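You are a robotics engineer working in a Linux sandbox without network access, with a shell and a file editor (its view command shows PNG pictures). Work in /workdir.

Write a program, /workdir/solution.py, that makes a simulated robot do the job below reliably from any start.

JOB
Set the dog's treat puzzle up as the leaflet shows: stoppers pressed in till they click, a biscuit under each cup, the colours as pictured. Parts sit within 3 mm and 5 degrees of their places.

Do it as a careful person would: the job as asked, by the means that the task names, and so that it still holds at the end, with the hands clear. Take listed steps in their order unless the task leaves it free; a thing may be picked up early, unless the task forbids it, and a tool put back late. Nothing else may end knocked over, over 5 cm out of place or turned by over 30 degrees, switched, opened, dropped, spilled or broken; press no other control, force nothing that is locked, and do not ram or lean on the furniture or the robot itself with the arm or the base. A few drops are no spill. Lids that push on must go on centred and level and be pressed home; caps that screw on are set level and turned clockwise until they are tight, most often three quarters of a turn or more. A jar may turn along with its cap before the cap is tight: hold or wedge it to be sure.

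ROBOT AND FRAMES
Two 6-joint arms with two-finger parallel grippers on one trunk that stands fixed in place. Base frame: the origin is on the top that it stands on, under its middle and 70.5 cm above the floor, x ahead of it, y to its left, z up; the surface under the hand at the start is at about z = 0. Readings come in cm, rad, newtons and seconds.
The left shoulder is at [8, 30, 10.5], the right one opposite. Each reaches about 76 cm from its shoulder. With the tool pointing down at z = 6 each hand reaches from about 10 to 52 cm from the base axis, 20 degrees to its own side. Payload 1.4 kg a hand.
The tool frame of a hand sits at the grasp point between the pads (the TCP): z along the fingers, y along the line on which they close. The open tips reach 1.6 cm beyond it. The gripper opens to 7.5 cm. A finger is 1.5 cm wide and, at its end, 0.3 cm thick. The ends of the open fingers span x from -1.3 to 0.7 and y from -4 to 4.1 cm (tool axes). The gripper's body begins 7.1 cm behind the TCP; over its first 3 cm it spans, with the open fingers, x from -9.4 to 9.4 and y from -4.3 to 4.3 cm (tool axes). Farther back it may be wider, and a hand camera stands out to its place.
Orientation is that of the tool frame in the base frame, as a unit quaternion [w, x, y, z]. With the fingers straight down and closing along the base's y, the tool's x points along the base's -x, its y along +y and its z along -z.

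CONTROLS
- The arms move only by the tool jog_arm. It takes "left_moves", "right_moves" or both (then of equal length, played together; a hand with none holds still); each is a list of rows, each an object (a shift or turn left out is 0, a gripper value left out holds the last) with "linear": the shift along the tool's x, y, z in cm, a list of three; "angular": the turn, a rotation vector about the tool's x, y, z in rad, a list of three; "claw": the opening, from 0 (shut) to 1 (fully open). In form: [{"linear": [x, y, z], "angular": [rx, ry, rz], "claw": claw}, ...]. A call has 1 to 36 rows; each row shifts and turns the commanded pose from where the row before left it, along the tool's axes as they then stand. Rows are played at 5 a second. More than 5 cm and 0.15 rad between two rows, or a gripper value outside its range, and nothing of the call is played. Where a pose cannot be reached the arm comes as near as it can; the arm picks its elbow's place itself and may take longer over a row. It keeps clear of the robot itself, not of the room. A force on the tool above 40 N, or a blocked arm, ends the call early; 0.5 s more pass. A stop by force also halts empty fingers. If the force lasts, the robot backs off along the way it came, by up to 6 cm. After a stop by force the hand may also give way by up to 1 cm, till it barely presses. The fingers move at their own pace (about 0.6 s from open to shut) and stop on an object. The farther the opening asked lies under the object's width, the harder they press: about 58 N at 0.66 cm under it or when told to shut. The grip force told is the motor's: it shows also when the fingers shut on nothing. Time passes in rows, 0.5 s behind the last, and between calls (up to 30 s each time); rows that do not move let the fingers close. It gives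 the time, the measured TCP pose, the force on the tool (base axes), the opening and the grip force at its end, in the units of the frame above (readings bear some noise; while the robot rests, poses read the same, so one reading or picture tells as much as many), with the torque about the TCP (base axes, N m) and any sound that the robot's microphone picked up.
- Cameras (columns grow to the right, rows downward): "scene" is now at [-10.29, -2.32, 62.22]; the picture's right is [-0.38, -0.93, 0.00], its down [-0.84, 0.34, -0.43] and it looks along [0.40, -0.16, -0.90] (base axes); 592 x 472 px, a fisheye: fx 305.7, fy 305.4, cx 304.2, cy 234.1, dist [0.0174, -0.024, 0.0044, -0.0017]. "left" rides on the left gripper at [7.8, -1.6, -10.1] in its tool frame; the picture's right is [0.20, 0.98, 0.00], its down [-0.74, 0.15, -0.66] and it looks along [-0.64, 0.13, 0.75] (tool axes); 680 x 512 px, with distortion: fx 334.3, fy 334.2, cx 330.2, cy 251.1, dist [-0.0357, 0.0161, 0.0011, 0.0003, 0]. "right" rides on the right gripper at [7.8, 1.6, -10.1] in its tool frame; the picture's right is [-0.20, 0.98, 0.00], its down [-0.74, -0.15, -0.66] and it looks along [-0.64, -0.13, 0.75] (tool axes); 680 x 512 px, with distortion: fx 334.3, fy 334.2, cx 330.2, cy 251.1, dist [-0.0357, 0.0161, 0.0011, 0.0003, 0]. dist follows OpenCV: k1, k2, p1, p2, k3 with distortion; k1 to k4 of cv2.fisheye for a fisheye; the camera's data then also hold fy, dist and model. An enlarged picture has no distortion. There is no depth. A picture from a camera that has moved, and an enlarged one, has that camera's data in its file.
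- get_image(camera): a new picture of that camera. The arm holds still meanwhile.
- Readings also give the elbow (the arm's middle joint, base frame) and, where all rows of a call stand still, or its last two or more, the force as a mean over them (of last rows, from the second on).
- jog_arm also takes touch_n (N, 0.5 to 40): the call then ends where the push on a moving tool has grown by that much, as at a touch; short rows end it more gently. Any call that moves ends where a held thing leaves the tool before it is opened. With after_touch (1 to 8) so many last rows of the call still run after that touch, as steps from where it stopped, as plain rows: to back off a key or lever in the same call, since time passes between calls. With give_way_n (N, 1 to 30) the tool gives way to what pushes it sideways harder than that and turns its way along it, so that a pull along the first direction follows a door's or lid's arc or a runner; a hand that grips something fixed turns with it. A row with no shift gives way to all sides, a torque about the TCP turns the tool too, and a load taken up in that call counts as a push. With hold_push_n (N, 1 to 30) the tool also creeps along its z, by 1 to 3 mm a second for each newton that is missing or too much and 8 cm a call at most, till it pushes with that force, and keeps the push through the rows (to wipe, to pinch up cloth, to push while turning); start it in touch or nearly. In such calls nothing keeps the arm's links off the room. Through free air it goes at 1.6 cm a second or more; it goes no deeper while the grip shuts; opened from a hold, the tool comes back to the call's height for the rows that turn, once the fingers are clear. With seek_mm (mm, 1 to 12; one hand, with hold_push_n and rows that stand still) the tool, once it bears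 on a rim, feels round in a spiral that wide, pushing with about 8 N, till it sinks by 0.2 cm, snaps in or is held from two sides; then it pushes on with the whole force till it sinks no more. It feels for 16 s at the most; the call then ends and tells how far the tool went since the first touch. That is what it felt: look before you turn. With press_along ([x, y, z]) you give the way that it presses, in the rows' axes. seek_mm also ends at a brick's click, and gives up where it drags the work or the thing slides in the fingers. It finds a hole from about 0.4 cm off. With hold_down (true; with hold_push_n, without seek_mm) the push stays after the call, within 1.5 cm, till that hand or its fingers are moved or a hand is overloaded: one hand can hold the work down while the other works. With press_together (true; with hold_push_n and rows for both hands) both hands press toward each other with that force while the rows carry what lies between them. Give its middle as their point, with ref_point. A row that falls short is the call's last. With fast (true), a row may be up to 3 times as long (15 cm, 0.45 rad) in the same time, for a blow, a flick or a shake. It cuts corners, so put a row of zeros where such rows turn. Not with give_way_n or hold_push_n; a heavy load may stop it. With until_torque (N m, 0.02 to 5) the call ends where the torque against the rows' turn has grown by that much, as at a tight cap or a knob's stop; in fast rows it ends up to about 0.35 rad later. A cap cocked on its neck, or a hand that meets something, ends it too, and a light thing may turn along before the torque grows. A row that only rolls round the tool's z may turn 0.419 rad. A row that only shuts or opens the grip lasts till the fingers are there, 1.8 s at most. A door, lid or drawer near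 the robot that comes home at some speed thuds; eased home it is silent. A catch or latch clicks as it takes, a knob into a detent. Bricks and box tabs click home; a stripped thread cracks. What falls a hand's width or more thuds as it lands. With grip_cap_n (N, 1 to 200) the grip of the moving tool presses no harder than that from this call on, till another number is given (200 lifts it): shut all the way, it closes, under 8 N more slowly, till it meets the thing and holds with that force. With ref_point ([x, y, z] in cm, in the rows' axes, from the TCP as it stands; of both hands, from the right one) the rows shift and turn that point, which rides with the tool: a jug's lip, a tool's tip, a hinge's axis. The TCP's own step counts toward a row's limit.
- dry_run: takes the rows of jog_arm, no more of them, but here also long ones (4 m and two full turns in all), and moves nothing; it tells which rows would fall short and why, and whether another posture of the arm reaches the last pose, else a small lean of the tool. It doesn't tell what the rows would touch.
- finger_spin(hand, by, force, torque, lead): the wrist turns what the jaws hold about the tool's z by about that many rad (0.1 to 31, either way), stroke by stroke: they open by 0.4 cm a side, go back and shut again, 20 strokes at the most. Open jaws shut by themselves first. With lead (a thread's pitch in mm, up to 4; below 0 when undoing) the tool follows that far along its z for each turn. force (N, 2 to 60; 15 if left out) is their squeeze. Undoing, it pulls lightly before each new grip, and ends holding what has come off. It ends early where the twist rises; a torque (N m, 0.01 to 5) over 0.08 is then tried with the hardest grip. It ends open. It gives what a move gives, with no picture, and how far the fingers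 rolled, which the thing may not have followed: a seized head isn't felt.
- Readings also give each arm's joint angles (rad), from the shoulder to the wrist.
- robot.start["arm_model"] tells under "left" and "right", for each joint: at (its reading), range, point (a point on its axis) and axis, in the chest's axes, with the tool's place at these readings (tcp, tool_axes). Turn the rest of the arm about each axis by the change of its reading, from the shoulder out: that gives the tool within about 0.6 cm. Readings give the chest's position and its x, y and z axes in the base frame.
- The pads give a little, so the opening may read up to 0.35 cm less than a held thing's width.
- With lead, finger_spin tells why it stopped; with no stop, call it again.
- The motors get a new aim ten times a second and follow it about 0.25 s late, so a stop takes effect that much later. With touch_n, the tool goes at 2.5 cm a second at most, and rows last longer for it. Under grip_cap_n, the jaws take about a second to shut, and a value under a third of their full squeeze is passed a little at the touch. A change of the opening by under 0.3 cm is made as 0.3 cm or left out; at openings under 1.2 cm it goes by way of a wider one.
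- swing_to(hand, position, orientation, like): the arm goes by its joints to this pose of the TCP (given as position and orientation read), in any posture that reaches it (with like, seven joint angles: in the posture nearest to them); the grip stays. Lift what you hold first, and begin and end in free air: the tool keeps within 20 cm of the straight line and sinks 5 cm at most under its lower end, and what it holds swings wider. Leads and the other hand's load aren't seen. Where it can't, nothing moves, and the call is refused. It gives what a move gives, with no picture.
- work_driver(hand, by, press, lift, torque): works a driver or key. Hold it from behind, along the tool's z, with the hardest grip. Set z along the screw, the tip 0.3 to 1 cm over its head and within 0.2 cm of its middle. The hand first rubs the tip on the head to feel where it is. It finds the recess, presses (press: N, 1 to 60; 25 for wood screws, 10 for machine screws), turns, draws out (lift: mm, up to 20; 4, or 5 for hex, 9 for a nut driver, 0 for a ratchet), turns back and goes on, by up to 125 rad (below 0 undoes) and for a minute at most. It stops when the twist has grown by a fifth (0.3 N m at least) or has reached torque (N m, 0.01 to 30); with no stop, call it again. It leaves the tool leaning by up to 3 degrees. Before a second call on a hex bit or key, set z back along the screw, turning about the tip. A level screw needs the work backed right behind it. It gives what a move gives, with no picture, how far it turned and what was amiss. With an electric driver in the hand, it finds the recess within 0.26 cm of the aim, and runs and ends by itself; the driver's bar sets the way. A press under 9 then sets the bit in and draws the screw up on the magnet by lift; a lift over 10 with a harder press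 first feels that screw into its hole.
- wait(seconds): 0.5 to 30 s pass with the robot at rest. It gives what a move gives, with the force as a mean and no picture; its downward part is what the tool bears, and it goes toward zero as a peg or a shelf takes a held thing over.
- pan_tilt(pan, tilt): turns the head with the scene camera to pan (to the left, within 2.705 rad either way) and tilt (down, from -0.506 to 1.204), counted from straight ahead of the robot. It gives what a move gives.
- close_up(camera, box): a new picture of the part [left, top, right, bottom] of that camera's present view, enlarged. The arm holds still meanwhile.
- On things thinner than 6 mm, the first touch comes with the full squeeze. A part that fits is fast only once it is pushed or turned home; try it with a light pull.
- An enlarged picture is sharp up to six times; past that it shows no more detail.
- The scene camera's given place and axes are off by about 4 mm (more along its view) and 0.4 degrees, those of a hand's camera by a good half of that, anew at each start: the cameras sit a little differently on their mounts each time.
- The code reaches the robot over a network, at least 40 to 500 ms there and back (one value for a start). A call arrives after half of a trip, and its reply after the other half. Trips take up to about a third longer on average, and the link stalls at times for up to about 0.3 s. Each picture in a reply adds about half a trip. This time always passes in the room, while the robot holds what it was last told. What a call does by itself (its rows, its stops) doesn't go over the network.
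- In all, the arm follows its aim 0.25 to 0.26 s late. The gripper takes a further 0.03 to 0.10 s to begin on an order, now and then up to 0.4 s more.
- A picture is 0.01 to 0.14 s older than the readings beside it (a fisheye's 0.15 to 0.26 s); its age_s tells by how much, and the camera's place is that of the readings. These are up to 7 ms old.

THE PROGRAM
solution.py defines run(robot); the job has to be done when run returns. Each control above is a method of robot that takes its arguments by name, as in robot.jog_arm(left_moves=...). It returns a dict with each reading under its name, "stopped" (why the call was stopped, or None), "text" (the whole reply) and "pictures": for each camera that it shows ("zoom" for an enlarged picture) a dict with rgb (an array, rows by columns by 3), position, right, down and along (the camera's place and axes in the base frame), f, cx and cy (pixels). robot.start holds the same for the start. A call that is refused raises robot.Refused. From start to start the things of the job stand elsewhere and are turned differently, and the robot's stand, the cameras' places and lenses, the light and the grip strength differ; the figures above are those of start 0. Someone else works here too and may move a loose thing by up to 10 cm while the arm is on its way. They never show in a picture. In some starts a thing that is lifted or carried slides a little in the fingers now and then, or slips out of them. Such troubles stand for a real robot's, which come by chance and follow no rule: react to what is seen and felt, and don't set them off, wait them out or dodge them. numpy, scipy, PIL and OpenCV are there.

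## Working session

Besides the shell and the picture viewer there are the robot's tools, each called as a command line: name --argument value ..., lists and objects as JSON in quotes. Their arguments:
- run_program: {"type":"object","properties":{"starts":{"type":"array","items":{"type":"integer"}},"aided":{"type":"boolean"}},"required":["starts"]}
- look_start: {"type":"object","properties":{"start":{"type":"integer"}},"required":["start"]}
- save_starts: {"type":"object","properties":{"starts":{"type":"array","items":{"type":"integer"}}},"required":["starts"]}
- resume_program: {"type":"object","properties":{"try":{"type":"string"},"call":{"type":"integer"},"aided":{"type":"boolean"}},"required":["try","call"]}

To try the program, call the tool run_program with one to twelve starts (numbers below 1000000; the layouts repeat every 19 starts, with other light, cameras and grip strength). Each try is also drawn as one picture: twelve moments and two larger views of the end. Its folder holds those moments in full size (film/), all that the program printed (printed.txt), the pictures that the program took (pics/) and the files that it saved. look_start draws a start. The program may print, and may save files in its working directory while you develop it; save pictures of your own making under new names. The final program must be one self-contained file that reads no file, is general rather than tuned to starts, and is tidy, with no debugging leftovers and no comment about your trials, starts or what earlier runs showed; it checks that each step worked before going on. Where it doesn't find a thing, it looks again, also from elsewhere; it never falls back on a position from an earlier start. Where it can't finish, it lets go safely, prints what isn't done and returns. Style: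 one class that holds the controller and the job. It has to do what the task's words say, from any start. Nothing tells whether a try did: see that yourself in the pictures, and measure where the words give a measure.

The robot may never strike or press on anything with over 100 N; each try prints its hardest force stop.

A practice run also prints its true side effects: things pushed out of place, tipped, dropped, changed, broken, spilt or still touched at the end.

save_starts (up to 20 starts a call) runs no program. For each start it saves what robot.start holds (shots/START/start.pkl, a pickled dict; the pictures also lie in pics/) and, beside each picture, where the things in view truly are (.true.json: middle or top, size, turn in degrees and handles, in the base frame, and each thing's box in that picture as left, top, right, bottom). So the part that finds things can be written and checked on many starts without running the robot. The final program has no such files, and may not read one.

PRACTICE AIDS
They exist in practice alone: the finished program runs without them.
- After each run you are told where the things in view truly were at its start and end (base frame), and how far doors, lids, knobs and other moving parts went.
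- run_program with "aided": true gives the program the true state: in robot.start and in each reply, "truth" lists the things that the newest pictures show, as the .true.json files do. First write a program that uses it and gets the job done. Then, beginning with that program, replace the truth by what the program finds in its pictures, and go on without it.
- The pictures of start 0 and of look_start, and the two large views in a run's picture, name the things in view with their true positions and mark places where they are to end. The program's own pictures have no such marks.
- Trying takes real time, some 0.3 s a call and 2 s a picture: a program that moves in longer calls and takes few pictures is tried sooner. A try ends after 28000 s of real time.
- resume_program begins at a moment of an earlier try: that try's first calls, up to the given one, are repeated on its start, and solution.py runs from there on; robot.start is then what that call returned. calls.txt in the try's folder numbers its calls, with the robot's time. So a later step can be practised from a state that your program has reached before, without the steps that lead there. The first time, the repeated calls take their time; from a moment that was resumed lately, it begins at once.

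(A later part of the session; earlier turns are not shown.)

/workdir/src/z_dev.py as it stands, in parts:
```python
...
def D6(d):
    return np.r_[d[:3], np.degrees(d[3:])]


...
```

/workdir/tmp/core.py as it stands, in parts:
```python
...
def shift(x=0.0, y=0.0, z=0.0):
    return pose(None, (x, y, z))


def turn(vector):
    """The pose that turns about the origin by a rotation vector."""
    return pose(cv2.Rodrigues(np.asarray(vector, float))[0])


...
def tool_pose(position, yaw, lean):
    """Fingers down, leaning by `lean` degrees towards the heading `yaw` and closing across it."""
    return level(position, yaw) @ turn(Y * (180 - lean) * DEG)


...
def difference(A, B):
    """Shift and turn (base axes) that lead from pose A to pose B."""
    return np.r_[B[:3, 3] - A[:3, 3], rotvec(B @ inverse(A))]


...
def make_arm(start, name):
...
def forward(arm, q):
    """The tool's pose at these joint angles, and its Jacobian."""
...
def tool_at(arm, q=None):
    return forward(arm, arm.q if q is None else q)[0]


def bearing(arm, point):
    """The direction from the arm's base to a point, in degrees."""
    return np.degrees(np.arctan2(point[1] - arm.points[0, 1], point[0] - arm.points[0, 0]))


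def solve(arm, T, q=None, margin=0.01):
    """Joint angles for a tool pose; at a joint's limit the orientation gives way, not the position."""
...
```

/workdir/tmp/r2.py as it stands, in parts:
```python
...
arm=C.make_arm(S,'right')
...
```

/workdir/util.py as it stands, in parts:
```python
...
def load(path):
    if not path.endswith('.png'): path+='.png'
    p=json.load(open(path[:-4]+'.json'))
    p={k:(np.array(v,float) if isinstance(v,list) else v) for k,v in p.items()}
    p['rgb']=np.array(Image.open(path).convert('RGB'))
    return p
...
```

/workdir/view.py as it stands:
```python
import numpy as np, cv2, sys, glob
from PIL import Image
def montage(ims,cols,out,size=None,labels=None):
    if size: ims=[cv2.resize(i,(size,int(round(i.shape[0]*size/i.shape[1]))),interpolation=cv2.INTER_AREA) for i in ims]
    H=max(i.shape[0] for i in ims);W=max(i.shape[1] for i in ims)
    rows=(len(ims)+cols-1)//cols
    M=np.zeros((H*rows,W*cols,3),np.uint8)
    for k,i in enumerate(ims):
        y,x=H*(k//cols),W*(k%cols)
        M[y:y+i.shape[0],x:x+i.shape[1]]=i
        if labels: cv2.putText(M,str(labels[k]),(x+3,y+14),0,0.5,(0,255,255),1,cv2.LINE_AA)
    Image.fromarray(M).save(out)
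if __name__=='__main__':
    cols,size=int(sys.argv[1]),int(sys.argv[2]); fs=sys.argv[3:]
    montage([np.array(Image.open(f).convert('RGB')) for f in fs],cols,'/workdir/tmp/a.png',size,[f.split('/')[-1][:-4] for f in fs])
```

```bash
cd /workdir && cat >> tmp/r2.py <<'EOF'
x=least_squares(res,np.zeros(15),args=(alln,)).x
def err(q): return D6(C.difference(C.tool_at(arm,q),C.shift(*x[12:15])@C.tool_at(arm,q+x[:6]*C.DEG)))
print('start',err(arm.at))
for p in (40,-30,12),(30,-30,5),(30,-15,5),(30,-20,10),(35,-25,5),(25,-30,5):
    print(p,err(C.solve(arm,C.tool_pose(p,0,0))))
EOF
python3 tmp/r2.py | tail -7; python3 -c "
import pickle;d=pickle.load(open('tmp/cal.pkl','rb'));print(type(d),len(d));print(d[0] if isinstance(d,list) else list(d)[:5])"; sed -n 1,60p tmp/t4.py; cat runs/013_start0/log.txt | grep calib
```

```text
start [ 0.5   1.43 -0.2   4.65  3.28 -1.14]
(40, -30, 12) [-0.26 -0.21  0.01  1.14  5.59 -1.14]
(30, -30, 5) [-0.5  -0.16  0.01  1.14  5.58 -1.14]
(30, -15, 5) [-0.28 -1.42  0.01 -1.6   5.47 -1.14]
(30, -20, 10) [-0.3  -1.01 -0.01 -0.78  5.65 -1.14]
(35, -25, 5) [-0.47 -0.57  0.03  0.3   5.69 -1.14]
(25, -30, 5) [-0.5  -0.14 -0.01  1.14  5.58 -1.14]
<class 'list'> 21
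('tray', 'right', array([-0.442,  0.005,  0.   ,  1.491,  1.436,  1.478, -0.435]), array([[-9.73981282e-01, -1.53145488e-03,  2.26623292e-01,
         3.05100000e+01],
       [-2.44432211e-03,  9.99989990e-01, -3.74756018e-03,
        -4.19200000e+01],
       [-2.26615285e-01, -4.20399379e-03, -9.73975277e-01,
         2.02900000e+01],
       [ 0.00000000e+00,  0.00000000e+00,  0.00000000e+00,
         1.00000000e+00]]), array([[ 1.96500004e-01,  5.71869613e-01,  7.96462738e-01,
         2.05700000e+01],
       [ 9.79715385e-01, -1.47083530e-01, -1.36103637e-01,
        -4.03300000e+01],
       [ 3.93130169e-02,  8.07051163e-01, -5.89171373e-01,
         2.83400000e+01],
       [ 0.00000000e+00,  0.00000000e+00,  0.00000000e+00,
         1.00000000e+00]]), array([[ 2.59024936e-01,  5.10591705e-01,  8.19879377e-01,
         1.75863953e+01],
       [ 9.65728818e-01, -1.51454866e-01, -2.10782527e-01,
        -3.92691699e+01],
       [ 1.65509116e-02,  8.46379072e-01, -5.32323711e-01,
         2.87775520e+01],
       [ 0.00000000e+00,  0.00000000e+00,  0.00000000e+00,
         1.00000000e+00]]), namespace(T=array([[ 0.98573331, -0.16237252,  0.04432847, 30.66635477],
       [ 0.16408126,  0.98571168, -0.03807649, -8.19077838],
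       [-0.03751252,  0.04480673,  0.99829112, -0.20929214],
       [ 0.        ,  0.        ,  0.        ,  1.        ]]), hits=np.int64(33), share=np.float64(0.9705882352941176), score=np.float64(29.3231612356181), information=array([[ 2.28282293e+03, -3.60710569e+02,  1.98208361e+03,
        -2.06629473e+04, -1.84442828e+04,  2.06246500e+04],
       [-3.60710569e+02,  8.74030068e+03,  4.82700105e+03,
        -4.60471835e+04, -2.70181969e+04,  4.70359805e+04],
       [ 1.98208361e+03,  4.82700105e+03,  4.77888833e+03,
        -4.74657656e+04, -3.38259807e+04,  4.76811441e+04],
       [-2.06629473e+04, -4.60471835e+04, -4.74657656e+04,
         4.86763962e+05,  3.36878514e+05, -4.71864368e+05],
       [-1.84442828e+04, -2.70181969e+04, -3.38259807e+04,
         3.36878514e+05,  2.65961771e+05, -3.61219088e+05],
       [ 2.06246500e+04,  4.70359805e+04,  4.76811441e+04,
        -4.71864368e+05, -3.61219088e+05,  5.16769814e+05]])))
import sys,pickle,json,time; sys.path.insert(0,'/workdir')
from shapefit import *
exec(open('/workdir/src/b_parts.py').read())
def grid_(x0,x1,y0,y1,z,s): return np.stack(np.meshgrid(np.arange(x0,x1,s),np.arange(y0,y1,s),[z]),-1).reshape(-1,3)
for n in sys.argv[1:]:
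    v=make_view(load(n)); im=v.rgb.copy(); print(n)
    for k,att,z,c in ((BOARD,range(-30,31,4),0,2),(LEAFLET,range(-20,21,4),0,2),(UPRIGHT,range(0,180,15),.5,5),(BOTTLE,range(0,180,15),.4,4),(STOPPER,[0],.4,4),(BISCUIT,[0],.4,5),*[(c,[0],.4,2) for c in CUPS.values()]):
        t=time.time(); H=search(v,k,[level((0,0,0),a) for a in att],grid_(10,62 if k is LEAFLET else 48,-65,50,z,k.grain*1.3),c); t1=time.time()-t
        out=[]
        for T in H:
            r=fit([v],k,T,[1,1,.25,.3,.3,10 if len(att)>1 else .1],k.grain*2.5); m=colour_match(v,k,r.T)
            out.append('(%.1f %.1f %.1f %.0f s%.2f c%.2f)'%(*r.T[:3,3],heading(r.T),r.share,m))
            if r.share>.45: im=draw(v,k,r.T,im=im)
        print('  ',k.name,'%.1fs'%t1,*out)
    globals().setdefault('ims',[]).append(im)
montage(ims,3,'/workdir/tmp/a.png')
[17] calibrated left [-0.7   2.65 -3.65  3.01  1.05  4.53] [-0.13 -0.01 -0.37]
[22] calibrated right [-1.39 -1.31  1.15 -0.42  0.52  1.12] [ 0.08 -0.34  0.38]
```

```bash
cd /workdir && cat > tmp/r3.py <<'EOF'
import sys,time; sys.path.insert(0,'/workdir')
from refit import *
from scipy.optimize import least_squares
D=pickle.load(open('tmp/cal.pkl','rb'))
S=pickle.load(open('shots/0/start.pkl','rb'))
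for name in 'left','right':
    arm=C.make_arm(S,name)
    data=[(w,C.solve(arm,tool,margin=-1),true) for w,h,j,tool,cam,true,r in D if h==name and w!='tray']
    print(name,len(data),set(d[0] for d in data))
    if not data: continue
    def res(x):
        m=arm.read_mount@C.shift(*x[6:9])@C.turn(x[9:12]*C.DEG)
        e=[D6(C.difference(C.shift(*x[12:15])@C.tool_at(arm,q+x[:6]*C.DEG)@m,true)) for n,q,true in data]
        return np.r_[np.concatenate(e)/np.tile([.15]*3+[.4]*3,len(e)),x[:6]/3,x[6:9]/.3,x[9:12]/.25,x[12:]/3]
    x=least_squares(res,np.zeros(15)).x
    print(x); print(res(x)[:-15].reshape(-1,6)*([.15]*3+[.4]*3)); print(np.degrees([d[1] for d in data]).round())
    def err(q): return D6(C.difference(C.tool_at(arm,q),C.shift(*x[12:15])@C.tool_at(arm,q+x[:6]*C.DEG)))
    print('home',err(C.solve(arm,C.tool_pose((40,30*arm.side,12),0,0))))
EOF
python3 tmp/r3.py; python3 - <<'EOF'
import pickle,numpy as np
for i in range(19):
    s=pickle.load(open(f'/workdir/shots/{i}/start.pkl','rb')); print(i,s['left_position'],s['right_position'],s['pictures']['scene']['position'])
EOF
```

```text
left 6 {'treat', 'board'}
[-0.15  2.37  8.7  -8.31  2.04  5.15  0.74 -0.32 -0.76 -0.4  -0.34 -0.48 -0.56  0.48  5.49]
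[[-0.34 -0.26  1.53  0.76 -0.41 -0.08]
 [ 0.06  0.69 -0.39 -0.45 -0.34  0.63]
 [ 0.35 -0.41 -0.36 -0.58  0.07 -0.05]
 [-0.39  0.31 -0.38 -0.41  0.03 -0.17]
 [ 0.19 -0.16 -0.17 -0.31  0.26 -0.25]
 [ 0.13 -0.17 -0.22 -0.35  0.13 -0.27]]
[[ 11.   3.  94.  81.  91.  11.]
 [ 50. -19. 128.  54. 108.  48.]
 [ 53.  26.  66.  83.  93.  24.]
 [ 59.  25.  58.  73.  93.   8.]
 [ 64.  35.  54.  78.  94.  21.]
 [ 64.  35.  54.  78.  94.  21.]]
home [-0.87  0.76  0.37  2.15  2.67  5.25]
right 13 {'tray side', 'boardz', 'board'}
[ 0.61 -0.06 -0.38 -0.26  1.26  2.81  0.1  -0.14  0.06 -0.02  0.06  0.06 -0.22 -0.33 -0.44]
[[ 0.06  0.01  0.06  0.04 -0.2  -0.26]
 [ 0.08  0.02 -0.03 -0.07 -0.05 -0.33]
 [-0.06  0.03  0.03  0.   -0.08  0.08]
 [ 0.07 -0.04  0.01 -0.02  0.04 -0.16]
 [-0.09  0.04 -0.06 -0.11 -0.09  0.15]
 [-0.06  0.05  0.01  0.15  0.14  0.19]
 [-0.01 -0.04  0.06  0.    0.13  0.11]
 [ 0.06 -0.09 -0.05 -0.2   0.14 -0.03]
 [-0.03 -0.02  0.01  0.09 -0.06  0.29]
 [ 0.05 -0.08  0.02 -0.05  0.18  0.17]
 [ 0.09 -0.1  -0.03  0.05 -0.01 -0.23]
 [-0.08  0.09 -0.01 -0.03 -0.14  0.14]
 [-0.07  0.12 -0.01 -0.04 -0.14 -0.02]]
[[ 36.  -7. 106.  88. 114. 108.]
 [ 37.  18.  77.  84.  90.  37.]
 [ 41.  11.  76.  83.  99.  40.]
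 [ 41.  20.  77.  83.  90.   6.]
 [ 39.  15.  86.  84.  87.  38.]
 [ 36.  -5.  91.  79.  91.   1.]
 [ 38.  12.  73.  79. 102.  36.]
 [ 47.  21.  79.  66. 104.  45.]
 [ 28.   2. 104.  56. 100.  27.]
 [ 40.   1. 106.  47. 105.  29.]
 [ 43.  10. 103.  66.  90.  35.]
 [ 36.  18.  79.  84.  90.  36.]
 [ 36.  18.  79.  84.  90.  36.]]
home [ 0.03 -0.12 -0.29 -1.24 -0.73 -2.21]
0 [39.76, 29.63, 12.35] [39.67, -29.68, 12.42] [-10.29  -2.32  62.22]
1 [39.57, 29.62, 12.55] [39.96, -30.03, 12.7] [-7.92 -2.6  65.23]
2 [39.55, 29.71, 10.93] [22.82, -50.18, 13.17] [-10.2   -2.29  62.29]
3 [39.7, 29.67, 12.58] [26.85, -46.83, 12.53] [-9.21  0.71 62.85]
4 [39.73, 29.67, 11.76] [39.62, -29.68, 12.29] [-9.34 -2.73 63.26]
5 [39.25, 29.63, 11.98] [39.77, -29.7, 12.37] [-8.09 -2.59 64.92]
6 [39.73, 29.67, 12.17] [39.71, -29.69, 12.49] [-10.63  -1.98  61.87]
7 [39.81, 29.67, 11.26] [24.18, -49.06, 12.19] [-7.37  0.34 65.55]
8 [39.58, 29.67, 11.78] [39.76, -30.12, 12.27] [-10.4   -0.59  61.8 ]
9 [39.78, 29.65, 12.22] [26.68, -46.98, 12.63] [-10.65  -2.42  61.98]
10 [39.31, 29.67, 12.17] [39.87, -29.71, 12.56] [-9.64 -0.94 62.47]
11 [39.7, 29.7, 12.56] [26.23, -46.74, 12.72] [-9.28 -0.34 62.74]
12 [39.76, 29.69, 11.95] [39.65, -29.65, 12.48] [-10.54  -1.39  61.8 ]
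13 [39.81, 29.67, 11.56] [39.82, -29.96, 12.62] [-7.71  1.28 65.01]
14 [39.68, 29.65, 12.36] [39.67, -29.72, 12.44] [-10.4   0.6  61.8]
15 [39.71, 29.66, 12.34] [39.34, -29.84, 12.6] [-10.09  -0.59  62.04]
16 [39.83, 29.67, 11.68] [23.89, -49.83, 11.97] [-8.73 -2.87 64.08]
17 [39.7, 29.64, 12.67] [39.8, -29.68, 12.11] [-8.9  -1.85 63.42]
18 [39.68, 29.67, 12.53] [39.72, -30.12, 12.32] [-7.93 -2.85 65.37]
```

```bash
cd /workdir && MIN=0.6 python3 show.py 013_start1 2 700 6 8
```

```text
(no output)
```

View /workdir/tmp/a.png

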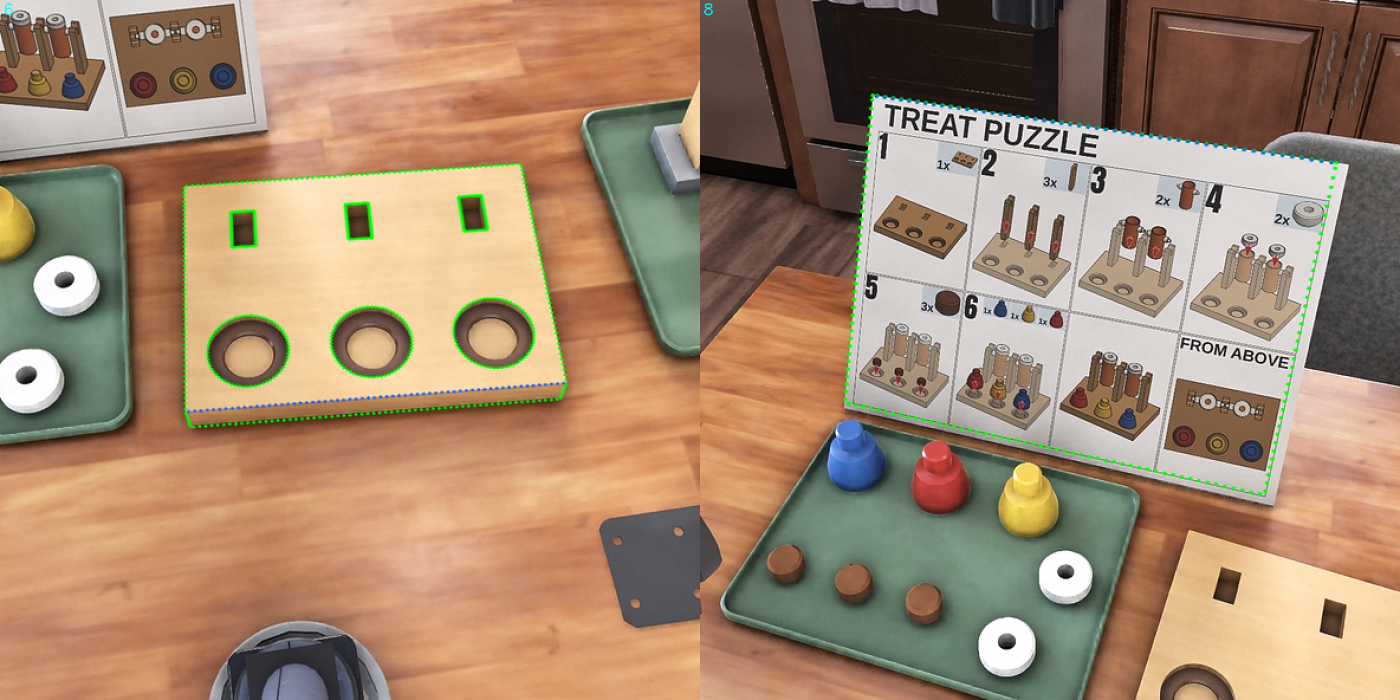

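```bash
cd /workdir && cat > tmp/r4.py <<'EOF'
import sys,time; sys.path.insert(0,'/workdir')
from refit import *
S=pickle.load(open('shots/0/start.pkl','rb'))
def J(arm,T):
    q=C.solve(arm,T); j=C.forward(arm,q)[1].copy(); j[:3]*=C.DEG
    return np.hstack([j,np.vstack([np.eye(3),np.zeros((3,3))])]),q
for name in 'left','right':
  arm=C.make_arm(S,name); s=arm.side
  for B in (28,-14),(25,-4):
    def view(aside,roll,lean,d,ahead=0):
        p=np.array([B[0]+ahead,B[1]+aside*s,2.4]); return C.tool_pose(p,C.bearing(arm,p)+roll*s,lean)@C.shift(z=-d)
    tests=[C.tool_pose(p,0,22) for p in ([(36,-55,10),(26,-40,7),(35,0,11)] if s<0 else [(36,35,5),(24,30,2),(23,-20,4)])]
    for views in ([(0,0,18,13)],[(0,0,18,13),(8,45,40,13)],[(-6,0,10,10),(8,45,40,15)],[(-8,0,15,10),(10,30,35,20),(6,40,5,8)],[(-8,0,15,10),(10,40,10,10)],[(-8,0,30,10),(10,40,10,10)]):
      out=[]
      for hp in 0.6,3:
        H=np.diag(1/np.array([1.5,1.5,2,3,3,3,3,3,3])**2)
        j=J(arm,C.tool_pose((40,30*s,12),0,0))[0][:3]/np.array([hp,hp,hp/2])[:,None]; H=H+j.T@j
        for v in views:
            j=J(arm,view(*v))[0]/np.array([.12]*3+[.3]*3)[:,None]; H=H+j.T@j
        P=np.linalg.inv(H)
        e=np.array([np.sqrt(np.diag(J(arm,T)[0]@P@J(arm,T)[0].T)) for T in tests]).max(0)
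        out.append(e)
      print(name,B,views,*out)
EOF
python3 tmp/r4.py
```

```text
left (28, -14) [(0, 0, 18, 13)] [0.59 0.47 0.47 0.36 0.35 0.3 ] [1.01 0.67 0.66 0.47 0.4  0.3 ]
left (28, -14) [(0, 0, 18, 13), (8, 45, 40, 13)] [0.36 0.3  0.25 0.22 0.26 0.22] [0.41 0.33 0.27 0.22 0.27 0.22]
left (28, -14) [(-6, 0, 10, 10), (8, 45, 40, 15)] [0.32 0.25 0.22 0.22 0.24 0.22] [0.35 0.28 0.24 0.22 0.25 0.22]
left (28, -14) [(-8, 0, 15, 10), (10, 30, 35, 20), (6, 40, 5, 8)] [0.31 0.2  0.16 0.18 0.18 0.17] [0.33 0.21 0.17 0.18 0.18 0.18]
left (28, -14) [(-8, 0, 15, 10), (10, 40, 10, 10)] [0.36 0.36 0.38 0.24 0.22 0.21] [0.42 0.44 0.46 0.25 0.22 0.21]
left (28, -14) [(-8, 0, 30, 10), (10, 40, 10, 10)] [0.42 0.42 0.42 0.23 0.23 0.21] [0.46 0.53 0.53 0.24 0.24 0.21]
left (25, -4) [(0, 0, 18, 13)] [0.56 0.46 0.32 0.39 0.36 0.3 ] [0.82 0.71 0.46 0.48 0.41 0.3 ]
left (25, -4) [(0, 0, 18, 13), (8, 45, 40, 13)] [0.35 0.29 0.25 0.22 0.26 0.22] [0.39 0.34 0.3  0.23 0.26 0.22]
left (25, -4) [(-6, 0, 10, 10), (8, 45, 40, 15)] [0.32 0.23 0.16 0.23 0.24 0.22] [0.34 0.24 0.17 0.23 0.24 0.22]
left (25, -4) [(-8, 0, 15, 10), (10, 30, 35, 20), (6, 40, 5, 8)] [0.24 0.18 0.14 0.18 0.18 0.18] [0.25 0.19 0.14 0.19 0.18 0.18]
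left (25, -4) [(-8, 0, 15, 10), (10, 40, 10, 10)] [0.31 0.33 0.24 0.24 0.22 0.21] [0.34 0.38 0.27 0.25 0.22 0.21]
left (25, -4) [(-8, 0, 30, 10), (10, 40, 10, 10)] [0.35 0.4  0.29 0.24 0.24 0.21] [0.37 0.55 0.38 0.24 0.24 0.21]
right (28, -14) [(0, 0, 18, 13)] [0.65 0.47 0.24 0.35 0.38 0.3 ] [0.82 0.79 0.43 0.37 0.41 0.3 ]
right (28, -14) [(0, 0, 18, 13), (8, 45, 40, 13)] [0.3  0.33 0.2  0.31 0.26 0.22] [0.31 0.42 0.27 0.32 0.26 0.22]
right (28, -14) [(-6, 0, 10, 10), (8, 45, 40, 15)] [0.31 0.33 0.16 0.3  0.23 0.22] [0.32 0.38 0.18 0.31 0.23 0.22]
right (28, -14) [(-8, 0, 15, 10), (10, 30, 35, 20), (6, 40, 5, 8)] [0.23 0.22 0.12 0.22 0.19 0.17] [0.24 0.24 0.13 0.22 0.19 0.17]
right (28, -14) [(-8, 0, 15, 10), (10, 40, 10, 10)] [0.34 0.33 0.15 0.24 0.23 0.21] [0.36 0.38 0.17 0.25 0.23 0.21]
right (28, -14) [(-8, 0, 30, 10), (10, 40, 10, 10)] [0.32 0.33 0.18 0.23 0.25 0.21] [0.35 0.4  0.23 0.23 0.25 0.21]
right (25, -4) [(0, 0, 18, 13)] [0.7  0.57 0.2  0.34 0.37 0.29] [1.   0.94 0.32 0.37 0.41 0.3 ]
right (25, -4) [(0, 0, 18, 13), (8, 45, 40, 13)] [0.36 0.36 0.17 0.29 0.26 0.22] [0.4  0.44 0.22 0.3  0.26 0.22]
right (25, -4) [(-6, 0, 10, 10), (8, 45, 40, 15)] [0.34 0.31 0.12 0.29 0.23 0.22] [0.37 0.34 0.13 0.29 0.23 0.22]
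right (25, -4) [(-8, 0, 15, 10), (10, 30, 35, 20), (6, 40, 5, 8)] [0.27 0.24 0.1  0.22 0.18 0.17] [0.29 0.25 0.11 0.22 0.18 0.17]
right (25, -4) [(-8, 0, 15, 10), (10, 40, 10, 10)] [0.38 0.43 0.14 0.25 0.23 0.21] [0.42 0.51 0.15 0.26 0.23 0.21]
right (25, -4) [(-8, 0, 30, 10), (10, 40, 10, 10)] [0.37 0.48 0.17 0.23 0.25 0.21] [0.43 0.68 0.24 0.24 0.26 0.21]
```

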